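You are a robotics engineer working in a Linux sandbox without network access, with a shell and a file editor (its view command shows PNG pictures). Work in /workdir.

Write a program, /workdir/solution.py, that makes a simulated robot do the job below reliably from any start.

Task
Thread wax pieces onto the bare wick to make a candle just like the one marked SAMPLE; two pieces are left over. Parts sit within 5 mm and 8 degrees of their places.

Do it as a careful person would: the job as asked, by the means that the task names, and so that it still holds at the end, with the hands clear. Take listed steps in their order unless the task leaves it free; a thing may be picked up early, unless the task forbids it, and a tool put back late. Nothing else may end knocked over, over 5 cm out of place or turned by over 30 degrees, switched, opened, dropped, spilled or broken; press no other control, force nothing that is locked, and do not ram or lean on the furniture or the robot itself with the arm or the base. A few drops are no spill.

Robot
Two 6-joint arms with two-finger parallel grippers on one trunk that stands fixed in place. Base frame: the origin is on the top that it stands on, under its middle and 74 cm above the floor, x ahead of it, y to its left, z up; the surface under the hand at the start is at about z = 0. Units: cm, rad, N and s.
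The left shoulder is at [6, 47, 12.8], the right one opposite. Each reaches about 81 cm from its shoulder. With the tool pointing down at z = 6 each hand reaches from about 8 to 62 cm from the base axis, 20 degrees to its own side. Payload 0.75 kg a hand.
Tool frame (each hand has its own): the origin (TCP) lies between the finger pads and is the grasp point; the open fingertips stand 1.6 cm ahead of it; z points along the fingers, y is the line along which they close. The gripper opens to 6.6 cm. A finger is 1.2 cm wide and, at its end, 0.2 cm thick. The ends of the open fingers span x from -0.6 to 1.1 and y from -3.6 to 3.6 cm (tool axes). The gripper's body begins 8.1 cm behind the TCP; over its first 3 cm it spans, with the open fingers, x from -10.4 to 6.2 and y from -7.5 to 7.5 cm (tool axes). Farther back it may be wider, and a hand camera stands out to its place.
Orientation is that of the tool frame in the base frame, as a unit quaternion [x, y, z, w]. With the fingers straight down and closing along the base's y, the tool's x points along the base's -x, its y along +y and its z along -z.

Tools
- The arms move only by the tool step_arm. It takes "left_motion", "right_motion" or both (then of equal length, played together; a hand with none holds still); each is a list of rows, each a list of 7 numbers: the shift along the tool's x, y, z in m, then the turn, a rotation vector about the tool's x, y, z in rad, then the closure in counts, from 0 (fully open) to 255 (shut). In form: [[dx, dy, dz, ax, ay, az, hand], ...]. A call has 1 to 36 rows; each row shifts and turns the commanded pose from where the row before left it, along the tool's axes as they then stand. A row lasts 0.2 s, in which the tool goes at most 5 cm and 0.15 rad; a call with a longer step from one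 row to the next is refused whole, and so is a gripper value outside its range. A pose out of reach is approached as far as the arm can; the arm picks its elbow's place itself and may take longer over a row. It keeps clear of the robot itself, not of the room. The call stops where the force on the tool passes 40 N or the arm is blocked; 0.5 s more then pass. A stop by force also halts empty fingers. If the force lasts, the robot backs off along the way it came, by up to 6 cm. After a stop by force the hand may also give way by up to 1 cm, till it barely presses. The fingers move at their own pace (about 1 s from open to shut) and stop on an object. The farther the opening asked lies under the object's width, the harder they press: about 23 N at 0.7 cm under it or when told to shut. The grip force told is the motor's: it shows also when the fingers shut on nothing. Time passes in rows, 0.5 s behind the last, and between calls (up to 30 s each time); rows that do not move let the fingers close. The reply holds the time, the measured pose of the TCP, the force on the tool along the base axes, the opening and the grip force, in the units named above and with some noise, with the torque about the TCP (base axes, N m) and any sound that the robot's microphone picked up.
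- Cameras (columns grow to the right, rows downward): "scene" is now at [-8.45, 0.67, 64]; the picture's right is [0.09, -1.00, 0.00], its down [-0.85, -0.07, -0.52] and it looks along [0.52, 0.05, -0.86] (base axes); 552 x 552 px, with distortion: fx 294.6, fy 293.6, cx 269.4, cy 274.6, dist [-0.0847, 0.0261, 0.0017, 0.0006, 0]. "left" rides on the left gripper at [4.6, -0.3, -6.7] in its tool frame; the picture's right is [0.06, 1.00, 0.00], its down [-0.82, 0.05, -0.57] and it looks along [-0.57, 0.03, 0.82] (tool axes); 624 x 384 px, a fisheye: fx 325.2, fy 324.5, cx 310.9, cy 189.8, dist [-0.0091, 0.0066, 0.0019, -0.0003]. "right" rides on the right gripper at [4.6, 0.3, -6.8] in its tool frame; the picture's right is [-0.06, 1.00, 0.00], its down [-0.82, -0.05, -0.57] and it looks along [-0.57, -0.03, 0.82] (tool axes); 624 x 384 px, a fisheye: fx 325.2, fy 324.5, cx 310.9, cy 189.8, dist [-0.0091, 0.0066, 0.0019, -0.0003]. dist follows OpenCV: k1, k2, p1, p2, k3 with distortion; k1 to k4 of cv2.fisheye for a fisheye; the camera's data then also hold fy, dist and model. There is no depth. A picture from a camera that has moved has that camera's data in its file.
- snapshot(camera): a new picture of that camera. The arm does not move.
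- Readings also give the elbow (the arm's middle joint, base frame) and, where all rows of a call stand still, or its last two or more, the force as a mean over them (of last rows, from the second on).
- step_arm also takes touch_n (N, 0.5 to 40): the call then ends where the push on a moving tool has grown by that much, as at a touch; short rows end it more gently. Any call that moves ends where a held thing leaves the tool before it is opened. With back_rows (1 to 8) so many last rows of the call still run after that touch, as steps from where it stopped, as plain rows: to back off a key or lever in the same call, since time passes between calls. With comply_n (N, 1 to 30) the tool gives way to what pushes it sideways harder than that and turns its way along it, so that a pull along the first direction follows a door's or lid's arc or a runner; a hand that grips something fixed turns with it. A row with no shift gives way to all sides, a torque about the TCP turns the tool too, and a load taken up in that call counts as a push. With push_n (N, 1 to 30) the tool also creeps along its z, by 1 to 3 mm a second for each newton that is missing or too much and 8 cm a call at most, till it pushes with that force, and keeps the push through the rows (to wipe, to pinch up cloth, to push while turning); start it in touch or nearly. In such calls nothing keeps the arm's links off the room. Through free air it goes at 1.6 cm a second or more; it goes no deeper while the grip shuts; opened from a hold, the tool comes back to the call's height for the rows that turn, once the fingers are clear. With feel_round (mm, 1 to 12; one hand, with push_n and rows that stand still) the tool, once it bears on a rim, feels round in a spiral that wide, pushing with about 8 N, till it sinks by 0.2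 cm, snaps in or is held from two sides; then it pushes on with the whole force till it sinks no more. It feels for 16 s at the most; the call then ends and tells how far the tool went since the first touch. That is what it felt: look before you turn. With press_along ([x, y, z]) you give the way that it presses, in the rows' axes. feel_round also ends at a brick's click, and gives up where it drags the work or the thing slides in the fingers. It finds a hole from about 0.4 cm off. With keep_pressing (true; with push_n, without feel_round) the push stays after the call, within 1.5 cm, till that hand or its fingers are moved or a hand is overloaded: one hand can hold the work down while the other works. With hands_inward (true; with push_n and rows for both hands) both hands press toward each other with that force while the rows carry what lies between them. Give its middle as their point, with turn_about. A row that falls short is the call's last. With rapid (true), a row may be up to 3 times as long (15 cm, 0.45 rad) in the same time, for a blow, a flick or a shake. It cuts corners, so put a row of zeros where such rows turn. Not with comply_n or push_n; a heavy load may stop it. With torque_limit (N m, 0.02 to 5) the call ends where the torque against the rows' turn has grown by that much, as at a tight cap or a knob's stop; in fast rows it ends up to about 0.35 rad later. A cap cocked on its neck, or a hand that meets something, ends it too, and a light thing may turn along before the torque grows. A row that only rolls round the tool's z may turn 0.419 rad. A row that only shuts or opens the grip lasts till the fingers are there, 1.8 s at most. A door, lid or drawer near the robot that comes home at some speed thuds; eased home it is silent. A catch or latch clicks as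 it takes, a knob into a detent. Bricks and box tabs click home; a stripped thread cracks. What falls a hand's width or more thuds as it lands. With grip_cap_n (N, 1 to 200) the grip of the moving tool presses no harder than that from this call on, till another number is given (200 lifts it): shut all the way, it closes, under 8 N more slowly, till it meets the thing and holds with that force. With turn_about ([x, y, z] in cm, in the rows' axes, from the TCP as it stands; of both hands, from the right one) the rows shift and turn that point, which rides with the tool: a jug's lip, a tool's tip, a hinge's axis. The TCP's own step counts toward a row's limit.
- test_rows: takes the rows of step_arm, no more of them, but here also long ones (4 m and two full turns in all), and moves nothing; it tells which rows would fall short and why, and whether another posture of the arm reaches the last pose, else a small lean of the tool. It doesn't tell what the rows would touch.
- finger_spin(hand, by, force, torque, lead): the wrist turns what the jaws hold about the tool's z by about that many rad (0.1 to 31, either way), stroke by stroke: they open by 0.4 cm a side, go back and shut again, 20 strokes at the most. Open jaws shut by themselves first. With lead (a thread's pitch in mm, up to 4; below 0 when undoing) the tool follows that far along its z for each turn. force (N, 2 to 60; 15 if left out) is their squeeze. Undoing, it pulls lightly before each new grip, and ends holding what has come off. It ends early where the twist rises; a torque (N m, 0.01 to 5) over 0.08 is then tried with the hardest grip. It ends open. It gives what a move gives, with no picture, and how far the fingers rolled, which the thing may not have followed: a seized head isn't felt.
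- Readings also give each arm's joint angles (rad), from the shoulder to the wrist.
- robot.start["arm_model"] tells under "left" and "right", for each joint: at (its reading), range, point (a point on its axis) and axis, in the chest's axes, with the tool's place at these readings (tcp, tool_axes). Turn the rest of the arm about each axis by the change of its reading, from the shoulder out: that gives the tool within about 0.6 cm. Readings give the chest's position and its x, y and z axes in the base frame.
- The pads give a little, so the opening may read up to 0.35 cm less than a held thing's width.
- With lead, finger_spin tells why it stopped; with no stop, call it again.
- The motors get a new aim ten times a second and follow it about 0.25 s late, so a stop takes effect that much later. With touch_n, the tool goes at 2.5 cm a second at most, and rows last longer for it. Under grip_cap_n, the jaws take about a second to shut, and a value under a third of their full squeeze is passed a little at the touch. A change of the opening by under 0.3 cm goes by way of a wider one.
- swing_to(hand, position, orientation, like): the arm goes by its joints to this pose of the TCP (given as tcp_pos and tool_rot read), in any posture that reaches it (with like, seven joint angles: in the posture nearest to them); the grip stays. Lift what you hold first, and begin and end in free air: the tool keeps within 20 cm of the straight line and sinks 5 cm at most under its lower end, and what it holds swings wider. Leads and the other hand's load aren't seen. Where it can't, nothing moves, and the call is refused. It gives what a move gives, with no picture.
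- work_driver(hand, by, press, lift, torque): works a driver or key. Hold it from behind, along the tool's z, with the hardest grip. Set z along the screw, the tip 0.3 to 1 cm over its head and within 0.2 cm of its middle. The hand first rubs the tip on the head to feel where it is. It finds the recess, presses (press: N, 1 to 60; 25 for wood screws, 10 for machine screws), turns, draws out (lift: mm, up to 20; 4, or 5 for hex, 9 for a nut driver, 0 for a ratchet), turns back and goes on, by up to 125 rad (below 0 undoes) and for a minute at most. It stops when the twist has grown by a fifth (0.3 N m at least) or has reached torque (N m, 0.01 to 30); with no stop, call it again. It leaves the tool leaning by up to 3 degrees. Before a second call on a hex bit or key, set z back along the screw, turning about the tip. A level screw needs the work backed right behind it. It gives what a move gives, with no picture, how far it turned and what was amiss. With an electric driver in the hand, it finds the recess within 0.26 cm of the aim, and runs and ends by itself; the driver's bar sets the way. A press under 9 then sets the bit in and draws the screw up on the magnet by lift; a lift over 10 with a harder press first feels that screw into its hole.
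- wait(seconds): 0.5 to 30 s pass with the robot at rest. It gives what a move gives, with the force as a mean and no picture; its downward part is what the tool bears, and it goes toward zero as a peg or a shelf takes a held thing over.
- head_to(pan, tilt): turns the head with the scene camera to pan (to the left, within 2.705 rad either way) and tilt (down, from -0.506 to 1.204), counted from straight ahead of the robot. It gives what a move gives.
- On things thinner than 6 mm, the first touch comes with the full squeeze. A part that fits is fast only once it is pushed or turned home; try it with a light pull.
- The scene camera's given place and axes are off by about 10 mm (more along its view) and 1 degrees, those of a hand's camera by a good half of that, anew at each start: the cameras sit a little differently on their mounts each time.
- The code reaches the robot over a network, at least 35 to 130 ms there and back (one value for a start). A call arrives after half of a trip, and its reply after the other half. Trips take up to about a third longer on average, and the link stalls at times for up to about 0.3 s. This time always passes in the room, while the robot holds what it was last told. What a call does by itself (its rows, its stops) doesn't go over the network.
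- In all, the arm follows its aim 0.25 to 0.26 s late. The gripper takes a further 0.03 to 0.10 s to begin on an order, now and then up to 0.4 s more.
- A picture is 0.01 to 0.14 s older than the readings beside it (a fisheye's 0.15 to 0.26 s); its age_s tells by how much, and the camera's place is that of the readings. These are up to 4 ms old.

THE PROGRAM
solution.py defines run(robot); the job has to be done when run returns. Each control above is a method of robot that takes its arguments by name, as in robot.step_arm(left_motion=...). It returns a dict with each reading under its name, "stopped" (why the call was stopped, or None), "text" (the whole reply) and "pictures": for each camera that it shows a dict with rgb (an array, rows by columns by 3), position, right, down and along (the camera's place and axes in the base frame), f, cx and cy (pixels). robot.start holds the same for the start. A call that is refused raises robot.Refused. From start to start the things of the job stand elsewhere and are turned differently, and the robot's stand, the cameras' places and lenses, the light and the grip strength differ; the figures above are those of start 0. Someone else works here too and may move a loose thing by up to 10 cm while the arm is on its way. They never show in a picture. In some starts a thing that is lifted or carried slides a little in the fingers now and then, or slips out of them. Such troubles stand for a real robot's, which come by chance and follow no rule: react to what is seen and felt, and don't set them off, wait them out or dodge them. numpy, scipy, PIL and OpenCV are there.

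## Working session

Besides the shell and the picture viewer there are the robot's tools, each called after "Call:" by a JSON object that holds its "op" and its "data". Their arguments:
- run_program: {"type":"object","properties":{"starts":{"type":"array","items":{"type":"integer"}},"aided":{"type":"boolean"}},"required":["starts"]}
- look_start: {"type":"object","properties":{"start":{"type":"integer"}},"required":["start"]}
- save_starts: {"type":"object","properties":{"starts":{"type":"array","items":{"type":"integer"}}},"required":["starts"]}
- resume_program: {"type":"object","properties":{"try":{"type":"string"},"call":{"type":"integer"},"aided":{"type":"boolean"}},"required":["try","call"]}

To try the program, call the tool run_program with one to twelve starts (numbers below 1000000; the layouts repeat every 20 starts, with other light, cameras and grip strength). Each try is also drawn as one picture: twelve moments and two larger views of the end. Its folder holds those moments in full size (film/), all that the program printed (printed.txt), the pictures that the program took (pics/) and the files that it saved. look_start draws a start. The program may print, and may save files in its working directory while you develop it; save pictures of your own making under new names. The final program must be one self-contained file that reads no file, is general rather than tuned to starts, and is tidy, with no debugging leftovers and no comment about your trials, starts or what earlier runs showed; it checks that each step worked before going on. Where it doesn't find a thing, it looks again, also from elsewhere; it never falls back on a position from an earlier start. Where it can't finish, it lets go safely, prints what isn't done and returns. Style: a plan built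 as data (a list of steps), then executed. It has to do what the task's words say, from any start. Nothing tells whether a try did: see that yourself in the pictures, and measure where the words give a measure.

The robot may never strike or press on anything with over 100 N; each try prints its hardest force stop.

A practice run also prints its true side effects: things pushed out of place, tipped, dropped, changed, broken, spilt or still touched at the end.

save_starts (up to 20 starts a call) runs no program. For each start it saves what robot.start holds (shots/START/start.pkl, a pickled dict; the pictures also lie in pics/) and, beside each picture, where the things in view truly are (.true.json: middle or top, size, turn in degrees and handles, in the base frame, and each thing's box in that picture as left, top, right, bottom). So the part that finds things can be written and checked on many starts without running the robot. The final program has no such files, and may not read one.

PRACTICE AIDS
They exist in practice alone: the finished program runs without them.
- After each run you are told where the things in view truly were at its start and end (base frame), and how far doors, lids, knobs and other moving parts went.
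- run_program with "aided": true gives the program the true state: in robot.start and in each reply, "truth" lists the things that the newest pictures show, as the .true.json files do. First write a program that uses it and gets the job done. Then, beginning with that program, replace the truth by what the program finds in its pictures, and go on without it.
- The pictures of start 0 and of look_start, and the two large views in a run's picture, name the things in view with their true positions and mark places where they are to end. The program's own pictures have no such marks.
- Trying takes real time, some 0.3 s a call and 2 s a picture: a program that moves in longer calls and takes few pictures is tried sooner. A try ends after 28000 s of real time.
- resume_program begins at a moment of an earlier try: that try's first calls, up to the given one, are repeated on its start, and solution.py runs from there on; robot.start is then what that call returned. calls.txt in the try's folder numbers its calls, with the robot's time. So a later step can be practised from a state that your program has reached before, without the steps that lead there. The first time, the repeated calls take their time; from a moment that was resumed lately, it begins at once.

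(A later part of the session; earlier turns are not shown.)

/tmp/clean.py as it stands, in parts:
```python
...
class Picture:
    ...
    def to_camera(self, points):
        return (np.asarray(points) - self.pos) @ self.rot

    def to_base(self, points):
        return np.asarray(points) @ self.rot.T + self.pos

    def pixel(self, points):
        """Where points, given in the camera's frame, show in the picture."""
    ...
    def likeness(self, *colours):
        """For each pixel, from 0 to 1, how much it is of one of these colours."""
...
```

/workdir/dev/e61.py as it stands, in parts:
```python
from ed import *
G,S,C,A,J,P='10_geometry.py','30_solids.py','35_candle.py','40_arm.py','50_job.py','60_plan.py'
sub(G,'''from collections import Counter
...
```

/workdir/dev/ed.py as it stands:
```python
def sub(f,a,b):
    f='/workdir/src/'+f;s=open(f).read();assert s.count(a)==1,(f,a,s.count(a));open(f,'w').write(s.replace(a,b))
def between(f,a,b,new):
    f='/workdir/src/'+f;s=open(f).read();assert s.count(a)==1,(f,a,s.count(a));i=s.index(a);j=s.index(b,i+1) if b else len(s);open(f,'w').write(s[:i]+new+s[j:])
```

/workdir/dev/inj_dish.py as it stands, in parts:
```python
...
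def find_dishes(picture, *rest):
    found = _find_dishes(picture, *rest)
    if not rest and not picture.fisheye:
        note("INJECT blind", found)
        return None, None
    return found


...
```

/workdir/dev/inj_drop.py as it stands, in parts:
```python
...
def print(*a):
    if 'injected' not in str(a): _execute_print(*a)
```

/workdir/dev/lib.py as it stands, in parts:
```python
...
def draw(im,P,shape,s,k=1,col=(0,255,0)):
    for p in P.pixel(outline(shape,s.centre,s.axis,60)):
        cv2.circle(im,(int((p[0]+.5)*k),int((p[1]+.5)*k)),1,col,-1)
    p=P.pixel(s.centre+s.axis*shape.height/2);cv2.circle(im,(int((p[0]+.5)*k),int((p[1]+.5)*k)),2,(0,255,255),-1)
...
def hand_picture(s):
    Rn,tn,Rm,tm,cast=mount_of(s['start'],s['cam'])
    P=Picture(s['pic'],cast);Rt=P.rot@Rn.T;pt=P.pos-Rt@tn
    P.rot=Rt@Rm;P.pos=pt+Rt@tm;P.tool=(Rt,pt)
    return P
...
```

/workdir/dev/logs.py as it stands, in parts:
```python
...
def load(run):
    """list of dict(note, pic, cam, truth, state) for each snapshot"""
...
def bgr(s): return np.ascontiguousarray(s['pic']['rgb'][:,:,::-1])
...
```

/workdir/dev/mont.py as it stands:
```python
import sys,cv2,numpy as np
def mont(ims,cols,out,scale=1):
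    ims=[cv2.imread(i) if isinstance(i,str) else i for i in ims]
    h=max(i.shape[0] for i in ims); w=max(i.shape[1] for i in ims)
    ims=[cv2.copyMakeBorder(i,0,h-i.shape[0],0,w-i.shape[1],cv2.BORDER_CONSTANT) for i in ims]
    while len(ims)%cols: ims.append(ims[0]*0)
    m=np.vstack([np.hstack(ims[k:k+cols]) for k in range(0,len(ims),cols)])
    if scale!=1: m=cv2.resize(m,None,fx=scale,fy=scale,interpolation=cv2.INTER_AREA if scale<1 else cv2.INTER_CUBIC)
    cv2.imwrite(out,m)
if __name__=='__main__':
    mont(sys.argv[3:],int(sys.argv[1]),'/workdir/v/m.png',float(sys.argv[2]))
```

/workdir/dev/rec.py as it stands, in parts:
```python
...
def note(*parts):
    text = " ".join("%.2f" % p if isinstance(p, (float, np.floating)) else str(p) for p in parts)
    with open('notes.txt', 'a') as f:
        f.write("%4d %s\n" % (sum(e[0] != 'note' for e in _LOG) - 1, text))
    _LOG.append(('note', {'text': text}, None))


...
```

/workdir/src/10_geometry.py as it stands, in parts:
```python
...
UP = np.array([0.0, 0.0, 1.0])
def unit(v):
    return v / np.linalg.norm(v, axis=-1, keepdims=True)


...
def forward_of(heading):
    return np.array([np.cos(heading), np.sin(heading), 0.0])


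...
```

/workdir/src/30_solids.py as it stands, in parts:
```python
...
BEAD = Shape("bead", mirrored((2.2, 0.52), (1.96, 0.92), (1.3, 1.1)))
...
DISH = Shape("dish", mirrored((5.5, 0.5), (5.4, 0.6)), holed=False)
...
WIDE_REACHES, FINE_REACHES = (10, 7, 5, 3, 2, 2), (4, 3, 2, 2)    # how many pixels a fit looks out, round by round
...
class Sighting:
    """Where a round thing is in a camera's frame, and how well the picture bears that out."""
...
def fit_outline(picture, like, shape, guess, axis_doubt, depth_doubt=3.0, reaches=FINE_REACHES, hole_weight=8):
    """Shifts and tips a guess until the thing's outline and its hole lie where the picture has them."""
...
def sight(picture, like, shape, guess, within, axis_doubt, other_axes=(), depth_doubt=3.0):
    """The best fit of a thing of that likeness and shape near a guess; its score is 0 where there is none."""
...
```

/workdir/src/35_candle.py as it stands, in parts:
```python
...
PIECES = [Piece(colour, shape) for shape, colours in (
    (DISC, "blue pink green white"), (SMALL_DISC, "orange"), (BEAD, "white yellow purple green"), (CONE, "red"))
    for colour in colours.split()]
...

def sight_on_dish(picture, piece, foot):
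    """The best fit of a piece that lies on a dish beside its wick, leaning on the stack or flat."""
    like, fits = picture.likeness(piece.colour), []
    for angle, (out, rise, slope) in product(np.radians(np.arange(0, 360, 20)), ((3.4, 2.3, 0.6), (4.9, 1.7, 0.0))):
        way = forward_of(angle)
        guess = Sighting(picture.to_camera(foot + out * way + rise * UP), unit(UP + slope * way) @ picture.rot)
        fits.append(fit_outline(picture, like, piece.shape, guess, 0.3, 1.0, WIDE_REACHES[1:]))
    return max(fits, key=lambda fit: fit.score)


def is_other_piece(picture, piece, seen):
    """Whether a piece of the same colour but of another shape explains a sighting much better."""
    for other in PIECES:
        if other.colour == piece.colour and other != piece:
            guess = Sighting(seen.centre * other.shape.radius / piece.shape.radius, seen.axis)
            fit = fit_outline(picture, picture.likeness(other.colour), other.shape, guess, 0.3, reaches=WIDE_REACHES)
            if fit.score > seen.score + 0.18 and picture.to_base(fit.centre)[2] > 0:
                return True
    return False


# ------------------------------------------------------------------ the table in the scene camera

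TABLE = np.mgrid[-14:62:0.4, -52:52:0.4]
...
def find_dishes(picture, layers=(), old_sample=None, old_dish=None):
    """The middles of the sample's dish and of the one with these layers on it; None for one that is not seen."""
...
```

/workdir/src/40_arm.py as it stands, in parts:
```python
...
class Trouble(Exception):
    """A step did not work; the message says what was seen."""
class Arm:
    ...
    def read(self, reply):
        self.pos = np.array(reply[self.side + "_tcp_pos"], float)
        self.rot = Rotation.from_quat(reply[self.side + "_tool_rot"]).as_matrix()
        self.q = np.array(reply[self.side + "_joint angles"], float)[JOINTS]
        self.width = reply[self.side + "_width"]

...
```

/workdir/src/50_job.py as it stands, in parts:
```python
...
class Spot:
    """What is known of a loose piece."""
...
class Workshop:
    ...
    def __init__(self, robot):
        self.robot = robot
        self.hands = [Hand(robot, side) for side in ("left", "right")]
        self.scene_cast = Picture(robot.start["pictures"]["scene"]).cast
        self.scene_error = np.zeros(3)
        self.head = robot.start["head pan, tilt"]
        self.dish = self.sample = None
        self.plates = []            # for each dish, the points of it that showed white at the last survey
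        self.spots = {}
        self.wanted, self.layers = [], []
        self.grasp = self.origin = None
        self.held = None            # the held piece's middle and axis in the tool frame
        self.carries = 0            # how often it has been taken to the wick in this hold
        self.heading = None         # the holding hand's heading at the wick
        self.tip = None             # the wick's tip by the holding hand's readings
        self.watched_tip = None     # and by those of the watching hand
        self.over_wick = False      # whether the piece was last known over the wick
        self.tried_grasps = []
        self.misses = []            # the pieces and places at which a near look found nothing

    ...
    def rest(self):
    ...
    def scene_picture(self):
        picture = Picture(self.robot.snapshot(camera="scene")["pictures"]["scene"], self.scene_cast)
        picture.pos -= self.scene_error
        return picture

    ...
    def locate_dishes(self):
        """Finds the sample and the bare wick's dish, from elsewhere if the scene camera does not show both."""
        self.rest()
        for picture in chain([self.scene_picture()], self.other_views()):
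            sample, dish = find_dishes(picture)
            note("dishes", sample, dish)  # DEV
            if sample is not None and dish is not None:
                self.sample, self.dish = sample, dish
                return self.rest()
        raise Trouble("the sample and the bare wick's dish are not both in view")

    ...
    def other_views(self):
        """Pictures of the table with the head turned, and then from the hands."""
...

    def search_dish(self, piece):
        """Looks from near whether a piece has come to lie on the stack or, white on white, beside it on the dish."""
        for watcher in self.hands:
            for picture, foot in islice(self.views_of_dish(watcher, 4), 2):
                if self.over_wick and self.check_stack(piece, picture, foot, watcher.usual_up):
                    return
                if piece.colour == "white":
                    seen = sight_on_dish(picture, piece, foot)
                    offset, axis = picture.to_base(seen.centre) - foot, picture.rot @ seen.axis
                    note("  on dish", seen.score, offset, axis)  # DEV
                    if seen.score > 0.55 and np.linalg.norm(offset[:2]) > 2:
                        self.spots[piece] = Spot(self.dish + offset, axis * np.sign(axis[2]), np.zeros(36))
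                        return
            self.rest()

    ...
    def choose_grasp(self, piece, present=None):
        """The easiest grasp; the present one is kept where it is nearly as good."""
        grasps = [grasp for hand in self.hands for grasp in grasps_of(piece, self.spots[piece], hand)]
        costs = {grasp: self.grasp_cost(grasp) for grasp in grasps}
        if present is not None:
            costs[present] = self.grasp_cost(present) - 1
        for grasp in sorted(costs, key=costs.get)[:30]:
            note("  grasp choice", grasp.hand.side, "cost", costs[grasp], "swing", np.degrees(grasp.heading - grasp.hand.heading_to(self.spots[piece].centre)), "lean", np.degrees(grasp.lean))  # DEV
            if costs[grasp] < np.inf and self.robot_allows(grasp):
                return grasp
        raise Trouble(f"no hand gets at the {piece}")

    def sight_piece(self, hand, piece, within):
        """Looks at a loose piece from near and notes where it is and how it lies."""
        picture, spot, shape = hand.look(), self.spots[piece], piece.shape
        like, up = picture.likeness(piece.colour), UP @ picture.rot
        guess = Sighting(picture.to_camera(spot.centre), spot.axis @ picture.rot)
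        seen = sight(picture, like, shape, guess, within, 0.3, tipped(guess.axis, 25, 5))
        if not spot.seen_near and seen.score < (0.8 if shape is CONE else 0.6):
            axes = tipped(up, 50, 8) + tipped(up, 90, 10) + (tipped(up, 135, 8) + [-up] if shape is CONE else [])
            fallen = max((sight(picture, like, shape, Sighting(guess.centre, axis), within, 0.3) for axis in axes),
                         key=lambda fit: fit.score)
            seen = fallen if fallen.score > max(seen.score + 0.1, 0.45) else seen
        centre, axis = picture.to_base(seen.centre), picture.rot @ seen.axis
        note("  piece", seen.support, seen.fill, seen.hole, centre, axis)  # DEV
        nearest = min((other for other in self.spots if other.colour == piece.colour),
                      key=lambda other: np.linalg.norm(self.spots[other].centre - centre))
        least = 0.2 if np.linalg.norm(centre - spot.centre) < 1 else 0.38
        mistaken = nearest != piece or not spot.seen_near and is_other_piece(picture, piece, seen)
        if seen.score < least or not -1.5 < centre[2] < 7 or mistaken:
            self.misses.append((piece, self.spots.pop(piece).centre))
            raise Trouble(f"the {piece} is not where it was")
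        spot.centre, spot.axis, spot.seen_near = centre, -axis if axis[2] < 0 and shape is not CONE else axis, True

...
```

```bash
cd /workdir/runs; for s in 13 8; do echo "--- $s"; awk '/INJECT drop/{f=1} f' 025_start$s/notes.txt | grep -vE "plate|travel|pin|dishes|survey" | head -24 | cut -c1-150; done;  echo --- 2; awk '/INJECT drop/{f=1} f' 025_start2/notes.txt | grep -E "on dish|piece|TROUBLE|grasp" | head -24 | cut -c1-150
```

```text
--- 13
 113 INJECT drop white bead [ 0.87 -0.5   0.  ]
 113 TROUBLE carry injected
 113 == get_clear white bead
 117 == find white bead
 130   top 0.38 0.98 [ 1.97 -2.46  2.01]
 130   on dish 0.39 [ 1.78 -2.95  2.88] [ 0.14 -0.5   0.86]
 135   top 0.27 0.43 [-1.86  0.69 -0.09]
 135   on dish 0.26 [2.34 1.24 2.49] [0.53 0.46 0.71]
 137   top 0.20 0.41 [-1.52  1.05 -0.02]
 137   on dish 0.26 [2.79 1.22 1.88] [0.57 0.35 0.74]
 138 == approach white bead
 138   grasp choice right cost 2.88 swing -90.00 lean 28.00
 139   grasp choice right cost 3.03 swing -105.00 lean 28.00
 140   grasp choice right cost 3.30 swing -120.00 lean 28.00
 141   grasp choice right cost 3.43 swing -90.00 lean 37.00
 142   grasp choice right cost 3.66 swing -105.00 lean 37.00
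 143   grasp choice right cost 3.82 swing -75.00 lean 28.00
 144   grasp choice right cost 3.93 swing -120.00 lean 37.00
 145   grasp choice right cost 4.35 swing -75.00 lean 37.00
 146   grasp choice right cost 4.86 swing -90.00 lean 46.00
 147   grasp choice right cost 4.86 swing 90.00 lean 46.00
 148   grasp choice right cost 5.09 swing -105.00 lean 46.00
 149   grasp choice right cost 5.12 swing 105.00 lean 46.00
 150   grasp choice right cost 5.36 swing -120.00 lean 46.00
--- 8
  96 INJECT drop white bead [0.53 0.85 0.  ]
  96 TROUBLE carry injected
  96 == get_clear white bead
 100 == find white bead
 103   top 0.32 0.56 [1.7  0.93 0.03]
 103   on dish 0.80 [2.48 3.25 2.7 ] [0.34 0.41 0.85]
 104 == approach white bead
 104   grasp choice left cost 4.43 swing -73.76 lean 28.00
 107   piece 0.64 0.97 0.00 [29.87  6.83  3.4 ] [-0.06  0.29  0.96]
 107   grasp choice left cost 7.17 swing -45.00 lean 28.00
 110   piece 0.85 0.88 1.00 [30.74  8.3   3.33] [0.31 0.37 0.88]
 110   over -10.18 0.37 7.92
 110 == reach_round white bead
 113   piece 0.82 0.80 1.00 [30.76  8.01  3.45] [0.3  0.39 0.87]
 113   over -6.64 -1.39 3.21
 114   come down 0 [-0.14  0.04 -0.12] lag [-6. -8. -0. 11. -4. -5.] [-1  1  1  1 -1 -1]
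 115   piece 0.67 0.91 1.00 [31.05  7.86  3.35] [0.3  0.4  0.86]
 115   over -0.12 -0.95 2.77
 116   come down 0 [ 0.03  0.04 -0.02] lag [-6. -7. -2. 11. -2. -2.] [-1  1  1  1 -1 -1]
 117   piece 0.65 0.92 1.00 [31.06  7.86  3.33] [0.3  0.4  0.87]
 117   over -0.02 -0.54 2.72
 118   come down 0 [ 0.06  0.05 -0.04] lag [-5. -7. -3. 11. -0.  1.] [-1  1  1  1 -1 -1]
 119   piece 0.62 0.93 1.00 [31.07  7.87  3.27] [0.3  0.4  0.87]
 119   over -0.04 -0.52 2.83
--- 2
 126 TROUBLE carry injected
 133   on dish 0.26 [-3.18 -0.64  2.23] [-0.65 -0.23  0.72]
 135   on dish 0.28 [0.43 4.26 1.06] [-0.06 -0.36  0.93]
 138   on dish 0.26 [-1.03  2.64  1.94] [-0.17  0.61  0.78]
 140   on dish 0.22 [-0.52 -4.15  0.68] [0.07 0.13 0.99]
 141   grasp choice right cost 2.52 swing -15.00 lean 28.00
 144   piece 0.32 1.00 0.00 [ 54.63 -49.86   6.2 ] [ 0.59 -0.02  0.81]
 144 TROUBLE approach the white bead is not where it was
 146   grasp choice right cost 2.52 swing 15.00 lean 28.00
 149   piece 0.35 1.00 0.00 [ 55.76 -53.64   5.37] [ 0.56 -0.03  0.83]
 149 TROUBLE approach the white bead is not where it was
 153   on dish 0.30 [-0.62  4.37  1.34] [ 0.05 -0.36  0.93]
 155   on dish 0.29 [-1.5  -3.63  2.66] [-0.21 -0.52  0.83]
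 158   on dish 0.26 [2.64 1.89 1.51] [0.55 0.45 0.7 ]
 160   on dish 0.26 [-0.57  2.99  1.86] [-0.04  0.7   0.71]
 161   grasp choice left cost inf swing -150.00 lean 28.00
 161   grasp choice left cost inf swing -150.00 lean 37.00
 161   grasp choice left cost inf swing -150.00 lean 46.00
 161   grasp choice left cost inf swing -135.00 lean 28.00
 161   grasp choice left cost inf swing -135.00 lean 37.00
 161   grasp choice left cost inf swing -135.00 lean 46.00
 161   grasp choice left cost inf swing -120.00 lean 28.00
 161   grasp choice left cost inf swing -120.00 lean 37.00
 161   grasp choice left cost inf swing -120.00 lean 46.00
```

```bash
cd /workdir/runs; for s in 13 2; do awk '/INJECT drop/{f=1} f' 025_start$s/notes.txt | grep -E "survey" | grep -oE "^ *[0-9]+|white [a-z]+ \[[^]]*\]" | tr '\n' ' ' | cut -c1-420; echo; done; cd ../dev; cat > t57.py <<'E'
from logs import *; from lib import *
import re,time
vec=lambda t:[np.array(v.split(),float) for v in re.findall(r'\[([^\]]*)\]',t)]
def search(P,piece,foot,rings):
    like=P.likeness(piece.colour);fits=[]
    for a in np.radians(np.arange(0,360,20)):
        way=forward_of(a)
        for r,z,tilt in rings:
            g=Sighting(P.to_camera(foot+r*way+z*UP),unit(UP+tilt*way)@P.rot)
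            fits.append(fit_outline(P,like,piece.shape,g,0.3,1.0,(7,5,3,2,2)))
    return max(fits,key=lambda f:f.score)
ims=[]
for run in ('025_start13','025_start2','025_start15','024_start11'):
    L=load(run);log=open(f'/workdir/runs/{run}/notes.txt').read()
    dish=vec([l for l in log.split('\n') if ' dishes [' in l][1])[1]
    lo=int(re.search(r'(\d+) INJECT drop white',log).group(1))
    for s in [s for s in L if s['call']>lo and any(t.startswith('on dish') for t in s['after'])][:4]:
        P=hand_picture(s);d=sight(P,P.likeness('white','blue'),DISH,Sighting(P.to_camera(dish),UP@P.rot),4,0.05);foot=P.to_base(d.centre)
        f=search(P,PIECES[5],foot,((3.4,2.3,0.6),(4.9,1.7,0.0),(6.3,0.8,0.7),(7.7,-0.1,0)))
        print(run,s['call'],round(f.support,2),round(f.fill,2),round(f.hole,2),round(f.score,2),P.to_base(f.centre)-foot,P.rot@f.axis)
        if len(ims)<12:
            im=bgr(s).copy();draw(im,P,BEAD,f);m=P.pixel(d.centre).astype(int);im=cv2.copyMakeBorder(im,130,130,130,130,0)
            ims.append(im[m[1]+20:m[1]+240,m[0]+20:m[0]+240])
mont(ims,4,'/workdir/v/m.png',1)
E
python3 t57.py
```

```text
 118 white disc [36. 11.] white bead [-13. -47.]  162 white disc [36. 11.] white bead [-13. -47.]  186 white disc [36. 11.] white bead [-13. -47.]  210 white disc [36. 11.] white bead [-13. -47.]  235 white disc [36. 11.] white bead [-13. -47.]  259 white disc [36. 11.] white bead [-13. -47.]  283 white disc [36. 11.] white bead [-13. -47.]  307 white disc [36. 11.] white bead [-13. -47.]  331 white disc [36. 11.] wh

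 131 white disc [28. 12.] white bead [ 56. -52.]  146 white disc [28. 12.] white bead [ 56. -52.]  151 white disc [28. 12.] white bead [62. -7.]  162 white disc [28. 12.] white bead [62. -7.]  173 white disc [28. 12.] white bead [62. -7.]  184 white disc [28. 12.] white bead [62. -7.]  195 white disc [28. 12.] white bead [62. -7.]  206 white disc [28. 12.] white bead [62. -7.]  217 white disc [28. 12.] white bead [62

025_start13 130 0.88 0.94 0.27 0.7 [ 6.25 -1.6   0.45] [ 0.76 -0.11  0.64]
025_start13 135 0.75 0.99 0.01 0.6 [ 5.97 -1.93  1.72] [ 0.68 -0.11  0.72]
025_start13 137 0.79 0.98 0.0 0.62 [ 5.92 -1.97  1.78] [ 0.66 -0.13  0.74]
025_start2 133 0.91 1.0 1.0 0.9 [-5.61  3.    1.13] [-0.64  0.38  0.67]
025_start2 135 0.82 1.0 1.0 0.82 [-5.68  2.98  1.08] [-0.64  0.41  0.66]
025_start2 138 0.74 1.0 0.0 0.59 [-5.47  3.45  0.96] [-0.62  0.36  0.69]
025_start2 140 0.74 0.99 0.0 0.59 [-5.46  3.45  0.9 ] [-0.63  0.37  0.68]
025_start15 223 1.0 0.99 1.0 0.99 [-1.08  6.6   0.75] [-0.13  0.67  0.73]
025_start15 225 1.0 0.99 1.0 0.99 [-1.26  6.88  0.72] [-0.16  0.62  0.77]
025_start15 228 0.88 0.98 0.0 0.68 [-1.13  7.09  0.23] [-0.09  0.6   0.79]
025_start15 230 0.88 0.97 0.0 0.68 [-1.03  7.12  0.18] [-0.1   0.65  0.75]
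024_start11 116 0.36 0.77 0.0 0.23 [-2.82 -1.48  2.24] [-0.5  -0.5   0.71]
024_start11 118 0.38 0.77 0.0 0.23 [2.66 2.8  3.09] [0.77 0.29 0.57]
024_start11 121 0.41 0.89 0.0 0.29 [-0.8  -4.36  1.32] [0.02 0.37 0.93]
024_start11 123 0.52 0.63 0.0 0.26 [3.18 1.22 1.37] [0.65 0.28 0.71]
```

View /workdir/v/m.png

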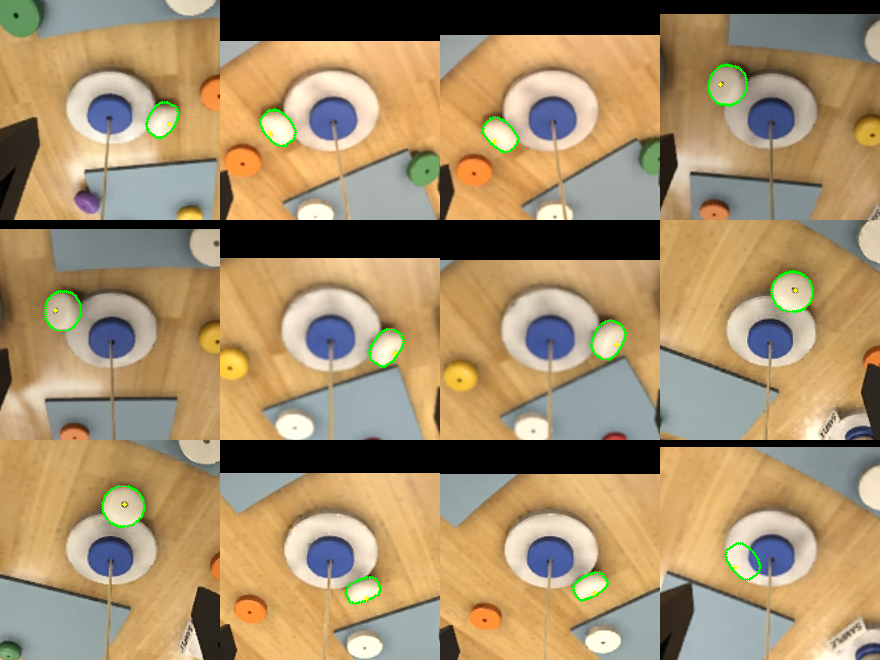

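```bash
cd /workdir/dev; cat > e62.py <<'E'
from ed import *
G,S,C,A,J,P='10_geometry.py','30_solids.py','35_candle.py','40_arm.py','50_job.py','60_plan.py'
between(C,'''def sight_on_dish''','''def is_other_piece''','')
sub(C,'''# ------------------------------------------------------------------ the table in the scene camera
''','''# How a fallen piece may lie at a dish, as (out from the wick, over the dish's middle, outward slope):
# leaning on the stack, flat on the plate, leaning on the rim, flat on the table.
LIES_AT_DISH = ((3.4, 2.3, 0.6), (4.9, 1.7, 0.0), (6.3, 0.8, 0.8), (7.7, -0.1, 0.0))


def sight_at_dish(picture, piece, foot):
    """The sighting of a piece that lies on a dish or close by it, or None."""
    like, fits = picture.likeness(piece.colour), []
    for angle, (out, rise, slope) in product(np.radians(np.arange(0, 360, 20)), LIES_AT_DISH):
        way = forward_of(angle)
        guess = Sighting(picture.to_camera(foot + out * way + rise * UP), unit(UP + slope * way) @ picture.rot)
        fits.append(fit_outline(picture, like, piece.shape, guess, 0.3, 1.0, WIDE_REACHES[1:]))
    for fit in sorted(fits, key=lambda fit: -fit.score):
        beside_wick = np.linalg.norm((picture.to_base(fit.centre) - foot)[:2]) > 2
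        if fit.score > 0.55 and beside_wick and not is_other_piece(picture, piece, fit):
            return fit
    return None


# ------------------------------------------------------------------ the table in the scene camera
''')
between(J,'''                if piece.colour == "white":
                    seen = sight_on_dish''','''            self.rest()

    def find''','''                seen = sight_at_dish(picture, piece, foot) if piece.colour == "white" else None
                if seen is not None:
                    offset, axis = picture.to_base(seen.centre) - foot, picture.rot @ seen.axis
                    note("  on dish", seen.score, offset, axis)  # DEV
                    self.spots[piece] = Spot(self.dish + offset, axis * np.sign(axis[2]), np.zeros(36))
                    return
''')
sub(J,'''or, white on white, beside it on the dish."""''','''or, white on white, at the dish."""''')
sub(J,'''        raise Trouble(f"no hand gets at the {piece}")
''','''        self.forget(piece)
        raise Trouble(f"no hand gets at the {piece}")
''')
sub(J,'''            self.misses.append((piece, self.spots.pop(piece).centre))
''','''            self.forget(piece)
''')
sub(J,'''    def search_dish(self, piece):''','''    def forget(self, piece):
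        """Gives up a piece's spot; a place that has misled twice is passed over in later pictures."""
        self.misses.append((piece, self.spots.pop(piece).centre))

    def search_dish(self, piece):''')
sub(J,'''# the pieces and places at which a near look found nothing''','''# the pieces and places at which nothing could be taken''')
between(J,'''        for picture in chain([self.scene_picture()], self.other_views()):''','''        raise Trouble("the sample and the bare''','''        found = [None, None]
        for picture in chain([self.scene_picture()], self.other_views()):
            found = [new if old is None else old for old, new in zip(found, find_dishes(picture))]
            note("dishes", *found)  # DEV
            if all(foot is not None for foot in found):
                if np.linalg.norm(found[0] - found[1]) > 2 * DISH.radius - 2:
                    self.sample, self.dish = found
                    return self.rest()
                found[1] = None
''')
sub(J,'''"the sample and the bare wick's dish are not both in view"''','''"no view shows the sample or the bare wick's dish"''')
E
python3 e62.py; python3 - <<'E'
s=open('/workdir/dev/inj_dish.py').read()
s=s.replace("return None, None","return None, found[1]")
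open('/workdir/dev/inj_dish.py','w').write(s)
E
./build.sh dev/inj_dish.py; cd ..; for f in src/*.py; do awk -v f=$f 'length>120 && !/# DEV$/ {print f":"FNR": "$0}' $f; done
```

```text
(no output)
```

Call:
{"op": "run_program", "data": {"starts": [13,15,2,3,6,9], "aided": true}}

```text
start 13: the program ran to its end; ended at 300 s after 170 calls; force stops 0; side effects: none; picture: runs/026_start13/film.png
truly, at the start (base frame, cm): wick dish middle [22.7, -4.6, 8.9], turned -161.0 degrees; blue wax disc middle [40.7, -42.4, 0.8], turned 149.0 degrees; white wax bead middle [8.6, -16.9, 1.1], turned 176.0 degrees; pink wax disc middle [15.5, 26.7, 1.4], turned 132.0 degrees; yellow wax bead middle [32.3, -27.8, 2.0], turned -164.0 degrees; green wax disc middle [15.4, 9.7, 1.4], turned 69.0 degrees; purple wax bead middle [15.7, -22.0, 1.7], turned 28.0 degrees; orange wax disc middle [36.1, -4.0, 0.8], turned 94.0 degrees; red wax cone middle [1.5, 13.7, 1.1], turned 160.0 degrees; green wax bead middle [20.1, -32.4, 2.0], turned -90.0 degrees; colour board middle [26.5, -26.0, 0.5], turned -90.0 degrees; sample candle middle [50.4, -16.5, 8.9], turned -107.0 degrees; wax board middle [26.5, 16.0, 0.5], turned -90.0 degrees
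truly, at the end (base frame, cm): wick dish middle [22.7, -4.6, 8.9], turned -161.0 degrees; blue wax disc middle [22.6, -4.5, 2.6], turned -103.0 degrees; white wax bead middle [22.7, -4.5, 4.4], turned -58.0 degrees; pink wax disc middle [15.5, 26.7, 1.4], turned 132.0 degrees; yellow wax bead middle [32.3, -27.8, 2.0], turned -164.0 degrees; green wax disc middle [15.4, 9.7, 1.4], turned 69.0 degrees; purple wax bead middle [15.7, -22.0, 1.7], turned 28.0 degrees; orange wax disc middle [36.1, -4.0, 0.8], turned 94.0 degrees; red wax cone middle [1.5, 13.7, 1.1], turned 160.0 degrees; white wax disc middle [32.9, 9.6, 1.7], turned -90.0 degrees; wax board middle [26.5, 16.0, 0.5], turned -90.0 degrees; colour board middle [26.5, -26.0, 0.5], turned -90.0 degrees; green wax bead middle [20.1, -32.4, 2.0], turned -90.0 degrees; sample candle middle [50.4, -16.5, 8.9], turned -107.0 degrees
carry: injected
approach: the white bead is not where it was
approach: the white bead is not where it was
The candle matches the sample.

start 15: the program ran to its end; ended at 235 s after 134 calls; force stops 0; side effects: none; picture: runs/026_start15/film.png
truly, at the start (base frame, cm): wick dish middle [28.0, 3.5, 8.9], turned 48.0 degrees; blue wax disc middle [30.6, -14.3, 1.7], turned 75.0 degrees; white wax bead middle [12.3, 10.3, 1.1], turned -30.0 degrees; pink wax disc middle [37.4, 41.8, 0.8], turned 140.0 degrees; yellow wax bead middle [6.4, -8.4, 1.1], turned 23.0 degrees; green wax disc middle [21.3, 42.3, 0.8], turned 35.0 degrees; purple wax bead middle [23.6, -32.1, 1.1], turned 157.0 degrees; orange wax disc middle [43.1, 7.1, 0.8], turned 79.0 degrees; red wax cone middle [50.1, 27.7, 1.1], turned -140.0 degrees; white wax disc middle [31.2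, 20.7, 1.7], turned -89.0 degrees; colour board middle [25.3, -16.5, 0.5], turned -88.0 degrees; sample candle middle [51.0, -6.6, 8.9], turned -73.0 degrees; wax board middle [24.7, 27.0, 0.5], turned -89.0 degrees; green wax bead middle [19.2, -23.1, 2.0], turned -88.0 degrees
truly, at the end (base frame, cm): wick dish middle [28.0, 3.5, 8.9], turned 48.0 degrees; blue wax disc middle [28.0, 3.4, 2.6], turned 124.0 degrees; white wax bead middle [28.1, 3.4, 4.4], turned -24.0 degrees; pink wax disc middle [37.4, 41.8, 0.8], turned 140.0 degrees; yellow wax bead middle [6.4, -8.4, 1.1], turned 23.0 degrees; green wax disc middle [21.3, 42.3, 0.8], turned 35.0 degrees; purple wax bead middle [23.6, -32.1, 1.1], turned 157.0 degrees; orange wax disc middle [43.1, 7.1, 0.8], turned 79.0 degrees; red wax cone middle [50.1, 27.7, 1.1], turned -140.0 degrees; white wax disc middle [31.2, 20.7, 1.7], turned -89.0 degrees; colour board middle [25.3, -16.5, 0.5], turned -88.0 degrees; sample candle middle [51.0, -6.6, 8.9], turned -73.0 degrees; wax board middle [24.7, 27.0, 0.5], turned -89.0 degrees; green wax bead middle [19.2, -23.1, 2.0], turned -88.0 degrees
carry: injected
The candle matches the sample.

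start 2: the program ran to its end; ended at 265 s after 155 calls; force stops 0; side effects: none; picture: runs/026_start2/film.png
truly, at the start (base frame, cm): wick dish middle [17.8, -3.1, 8.9], turned -178.0 degrees; blue wax disc middle [20.6, -36.6, 1.4], turned -76.0 degrees; white wax bead middle [18.8, 10.0, 2.0], turned -168.0 degrees; pink wax disc middle [44.9, 25.6, 0.8], turned 124.0 degrees; yellow wax bead middle [30.9, -2.8, 1.1], turned -98.0 degrees; green wax disc middle [-0.5, 27.4, 0.8], turned -122.0 degrees; purple wax bead middle [43.1, -35.1, 1.1], turned 48.0 degrees; orange wax disc middle [13.1, -23.3, 1.7], turned -102.0 degrees; red wax cone middle [18.0, 18.6, 2.0], turned -88.0 degrees; sample candle middle [45.8, -21.1, 8.9], turned -86.0 degrees; white wax disc middle [27.4, 9.8, 1.7], turned -84.0 degrees; colour board middle [19.2, -25.8, 0.5], turned -87.0 degrees; wax board middle [20.3, 15.5, 0.5], turned -84.0 degrees; green wax bead middle [13.2, -32.5, 2.0], turned -87.0 degrees
truly, at the end (base frame, cm): wick dish middle [17.8, -3.2, 8.9], turned -177.0 degrees; blue wax disc middle [17.7, -3.3, 2.6], turned 46.0 degrees; white wax bead middle [17.9, -3.3, 4.4], turned -101.0 degrees; pink wax disc middle [44.9, 25.6, 0.8], turned 124.0 degrees; yellow wax bead middle [30.9, -2.8, 1.1], turned -98.0 degrees; green wax disc middle [-0.5, 27.4, 0.8], turned -122.0 degrees; purple wax bead middle [43.1, -35.1, 1.1], turned 48.0 degrees; orange wax disc middle [13.1, -23.3, 1.7], turned -102.0 degrees; red wax cone middle [18.0, 18.6, 2.0], turned -88.0 degrees; white wax disc middle [27.4, 9.8, 1.7], turned -84.0 degrees; wax board middle [20.3, 15.5, 0.5], turned -84.0 degrees; colour board middle [19.2, -25.8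, 0.5], turned -87.0 degrees; green wax bead middle [13.2, -32.5, 2.0], turned -87.0 degrees; sample candle middle [45.8, -21.1, 8.9], turned -86.0 degrees
carry: injected
The candle matches the sample.

start 3: the program ran to its end; ended at 262 s after 149 calls; force stops 0; side effects: none; picture: runs/026_start3/film.png
truly, at the start (base frame, cm): wick dish middle [31.1, -6.1, 8.9], turned 57.0 degrees; blue wax disc middle [9.7, -24.8, 0.8], turned 54.0 degrees; white wax bead middle [44.0, -2.3, 1.1], turned -120.0 degrees; pink wax disc middle [48.0, 18.5, 0.8], turned 122.0 degrees; yellow wax bead middle [17.9, -7.7, 1.1], turned -97.0 degrees; green wax disc middle [5.6, 21.2, 0.8], turned 39.0 degrees; purple wax bead middle [28.3, -19.2, 2.0], turned 154.0 degrees; orange wax disc middle [9.2, 1.5, 0.8], turned 79.0 degrees; red wax cone middle [5.2, 30.0, 1.1], turned 180.0 degrees; white wax disc middle [32.4, 8.9, 1.7], turned -91.0 degrees; wax board middle [26.1, 15.4, 0.5], turned -91.0 degrees; colour board middle [25.6, -26.6, 0.5], turned -94.0 degrees; sample candle middle [49.8, -21.0, 8.9], turned -106.0 degrees; green wax bead middle [18.7, -32.6, 2.0], turned -94.0 degrees
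truly, at the end (base frame, cm): wick dish middle [31.1, -6.1, 8.9], turned 57.0 degrees; blue wax disc middle [31.1, -6.3, 2.6], turned 92.0 degrees; white wax bead middle [31.1, -6.1, 4.4], turned 140.0 degrees; pink wax disc middle [48.0, 18.5, 0.8], turned 122.0 degrees; yellow wax bead middle [17.9, -7.7, 1.1], turned -97.0 degrees; green wax disc middle [5.6, 21.2, 0.8], turned 39.0 degrees; purple wax bead middle [28.3, -19.2, 2.0], turned 154.0 degrees; orange wax disc middle [9.2, 1.5, 0.8], turned 79.0 degrees; red wax cone middle [5.2, 30.0, 1.1], turned 180.0 degrees; white wax disc middle [32.4, 8.9, 1.7], turned -91.0 degrees; sample candle middle [49.8, -21.0, 8.9], turned -106.0 degrees; wax board middle [26.1, 15.4, 0.5], turned -91.0 degrees; colour board middle [25.6, -26.6, 0.5], turned -94.0 degrees; green wax bead middle [18.7, -32.6, 2.0], turned -94.0 degrees
carry: injected
The candle matches the sample.

start 6: the program ran to its end; ended at 251 s after 150 calls; force stops 0; side effects: none; picture: runs/026_start6/film.png
truly, at the start (base frame, cm): wick dish middle [23.2, 0.0, 8.9], turned -119.0 degrees; blue wax disc middle [36.4, 8.4, 0.8], turned -75.0 degrees; white wax bead middle [9.1, 4.8, 1.1], turned 150.0 degrees; pink wax disc middle [29.9, 30.1, 1.7], turned -38.0 degrees; yellow wax bead middle [26.2, -36.9, 1.1], turned -174.0 degrees; green wax disc middle [3.8, 25.8, 0.8], turned -131.0 degrees; purple wax bead middle [30.6, -26.9, 2.0], turned -175.0 degrees; orange wax disc middle [6.9, -14.4, 0.8], turned 166.0 degrees; red wax cone middle [12.2, -2.8, 1.1], turned 2.0 degrees; sample candle middle [44.1, -18.6, 8.9], turned -90.0 degrees; green wax bead middle [15.1, -27.4, 2.0], turned -90.0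 degrees; colour board middle [21.5, -21.0, 0.5], turned -90.0 degrees; wax board middle [21.5, 21.0, 0.5], turned -90.0 degrees; white wax disc middle [27.9, 14.6, 1.7], turned -90.0 degrees
truly, at the end (base frame, cm): wick dish middle [23.2, 0.0, 8.9], turned -119.0 degrees; blue wax disc middle [23.3, 0.1, 2.6], turned -62.0 degrees; white wax bead middle [23.3, 0.1, 4.4], turned 51.0 degrees; pink wax disc middle [29.9, 30.1, 1.7], turned -38.0 degrees; yellow wax bead middle [26.2, -36.9, 1.1], turned -174.0 degrees; green wax disc middle [3.8, 25.8, 0.8], turned -131.0 degrees; purple wax bead middle [30.6, -26.9, 2.0], turned -175.0 degrees; orange wax disc middle [6.9, -14.4, 0.8], turned 166.0 degrees; red wax cone middle [12.2, -2.8, 1.1], turned 2.0 degrees; white wax disc middle [27.9, 14.6, 1.7], turned -90.0 degrees; wax board middle [21.5, 21.0, 0.5], turned -90.0 degrees; colour board middle [21.5, -21.0, 0.5], turned -90.0 degrees; green wax bead middle [15.1, -27.4, 2.0], turned -90.0 degrees; sample candle middle [44.1, -18.6, 8.9], turned -90.0 degrees
carry: injected
The candle matches the sample.

start 9: the program ran to its end; ended at 275 s after 166 calls; force stops 0; side effects: none; picture: runs/026_start9/film.png
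truly, at the start (base frame, cm): wick dish middle [29.8, -1.4, 8.9], turned -112.0 degrees; blue wax disc middle [28.4, 14.3, 1.7], turned 173.0 degrees; white wax bead middle [15.2, 28.9, 1.1], turned 102.0 degrees; pink wax disc middle [48.3, 15.8, 0.8], turned 65.0 degrees; yellow wax bead middle [35.7, -24.6, 2.0], turned 147.0 degrees; green wax disc middle [7.4, 20.5, 0.8], turned -147.0 degrees; purple wax bead middle [27.0, -36.9, 1.1], turned 51.0 degrees; orange wax disc middle [42.8, -20.8, 1.3], turned 2.0 degrees; red wax cone middle [15.3, 0.6, 1.1], turned 105.0 degrees; white wax disc middle [37.9, 14.6, 1.7], turned -90.0 degrees; wax board middle [31.5, 21.0, 0.5], turned -90.0 degrees; green wax bead middle [25.1, -27.4, 2.0], turned -90.0 degrees; colour board middle [31.5, -21.0, 0.5], turned -90.0 degrees; sample candle middle [56.0, -15.0, 8.9], turned -96.0 degrees
truly, at the end (base frame, cm): wick dish middle [29.8, -1.4, 8.9], turned -112.0 degrees; blue wax disc middle [29.8, -1.4, 2.6], turned 123.0 degrees; white wax bead middle [29.8, -1.5, 4.4], turned 122.0 degrees; pink wax disc middle [48.3, 15.8, 0.8], turned 65.0 degrees; yellow wax bead middle [35.7, -24.6, 2.0], turned 147.0 degrees; green wax disc middle [7.4, 20.5, 0.8], turned -147.0 degrees; purple wax bead middle [27.0, -36.9, 1.1], turned 51.0 degrees; orange wax disc middle [42.8, -20.8, 1.3], turned 2.0 degrees; red wax cone middle [15.3, 0.6, 1.1], turned 105.0 degrees; white wax disc middle [37.9, 14.6, 1.7], turned -90.0 degrees; colour board middle [31.5, -21.0, 0.5], turned -90.0 degrees; wax board middle [31.5, 21.0, 0.5], turned -90.0 degrees; green wax bead middle [25.1, -27.4, 2.0], turned -90.0 degrees; sample candle middle [56.0, -15.0, 8.9], turned -96.0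 degrees
carry: injected
The candle matches the sample.
```

```bash
cd /workdir; cat > dev/final.sh <<'E'
#!/bin/bash
cd /workdir
cat src/*.py | grep -v '# DEV$' > solution.py && python3 -c "import ast;ast.parse(open('solution.py').read())"
E
chmod +x dev/final.sh; dev/final.sh; wc -l solution.py; md5sum solution.py; awk 'length>120' solution.py | wc -l; grep -nE "note\(|truth|open\(|pickle|DEV|inject|TODO" solution.py; python3 - <<'E'
import re,ast,builtins
s=open('/workdir/solution.py').read();t=ast.parse(s)
names=set()
for n in ast.walk(t):
    if isinstance(n,(ast.FunctionDef,ast.ClassDef)): names.add(n.name)
    if isinstance(n,ast.Name) and isinstance(n.ctx,ast.Store): names.add(n.id)
    if isinstance(n,ast.Attribute) and isinstance(n.ctx,ast.Store): names.add(n.attr)
    if isinstance(n,ast.alias): names.add(n.asname or n.name)
    if isinstance(n,ast.arg): names.add(n.arg)
    if isinstance(n,ast.ExceptHandler) and n.name: names.add(n.name)
print('once',[k for k in sorted(names) if len(re.findall(r'\b'+re.escape(k)+r'\b',s))<2])
print('undefined',{n.id for n in ast.walk(t) if isinstance(n,ast.Name) and n.id not in names and not hasattr(builtins,n.id)})
for f in ast.walk(t):
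    if isinstance(f,ast.FunctionDef):
        st={n.id for n in ast.walk(f) if isinstance(n,ast.Name) and isinstance(n.ctx,ast.Store)}|{a.arg for a in f.args.args}
        ld={n.id for n in ast.walk(f) if isinstance(n,ast.Name) and isinstance(n.ctx,ast.Load)}
        if st-ld-{'_','self'}: print(f.name,st-ld-{'_','self'})
E
grep -nE '#' solution.py | grep -v -- '----' | sed 's/.*# //' | cut -c1-125
```

```text
1850 solution.py
78697667fc496dcc1e0680e11017b836  solution.py
0
once ['__str__', 'run']
undefined set()
For each colour, in log-chroma round white: the track it takes from gleam to shade,
how far it strays from that, and the least brightness at which it can be told.
a channel over this may truly be brighter, so it tells no tint
where only one half counts: the way to that half, in the camera's frame
how many pixels a fit looks out, round by round
The open finger's outline near its end as the hand's camera sees it (tool frame, the +y finger).
the middle of a dish's plate over the table
the wick's tip over that middle
How a fallen piece may lie at a dish, as (out from the wick, over the dish's middle, outward slope):
leaning on the stack, flat on the plate, leaning on the rim, flat on the table.
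The hand as spheres (x, y, z, radius) in the tool frame, fingers first.
how far each joint trails its command
and what the arm's weight asks for on top
beyond that, something is in the way and is not to be pressed on
from where the joints read at the end of a move to where the hand then settles
how the true upright looks to this hand at the wick, by several views
and how it looked last
how far from its place the wick's tip is by this hand's readings
the fingers lean forward, so that the wick passes in front of the gripper's body
so far over the wick, a held piece leaves its tip in view
the gaps at which the hole is set over the wick
between the headings of the hand that holds and the one that watches
how far a piece may be left to slide down the wick by itself
degrees between the fingers and a held piece's axis
from the grasp up to where the open fingers clear the piece
ahead of, beside and over a grasp
How far over a piece's underside the fingertips' lowest corner is set.
The trunk: its foot as upright cylinders (x, y, radius, top), its mast as spheres.
from the wick to the mouth of the hole
from the wick's tip up to the piece's underside
whether both cameras saw the wick
for each dish, the points of it that showed white at the last survey
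the held piece's middle and axis in the tool frame
how often it has been taken to the wick in this hold
the holding hand's heading at the wick
the wick's tip by the holding hand's readings
and by those of the watching hand
whether the piece was last known over the wick
the pieces and places at which nothing could be taken
for one piece
```

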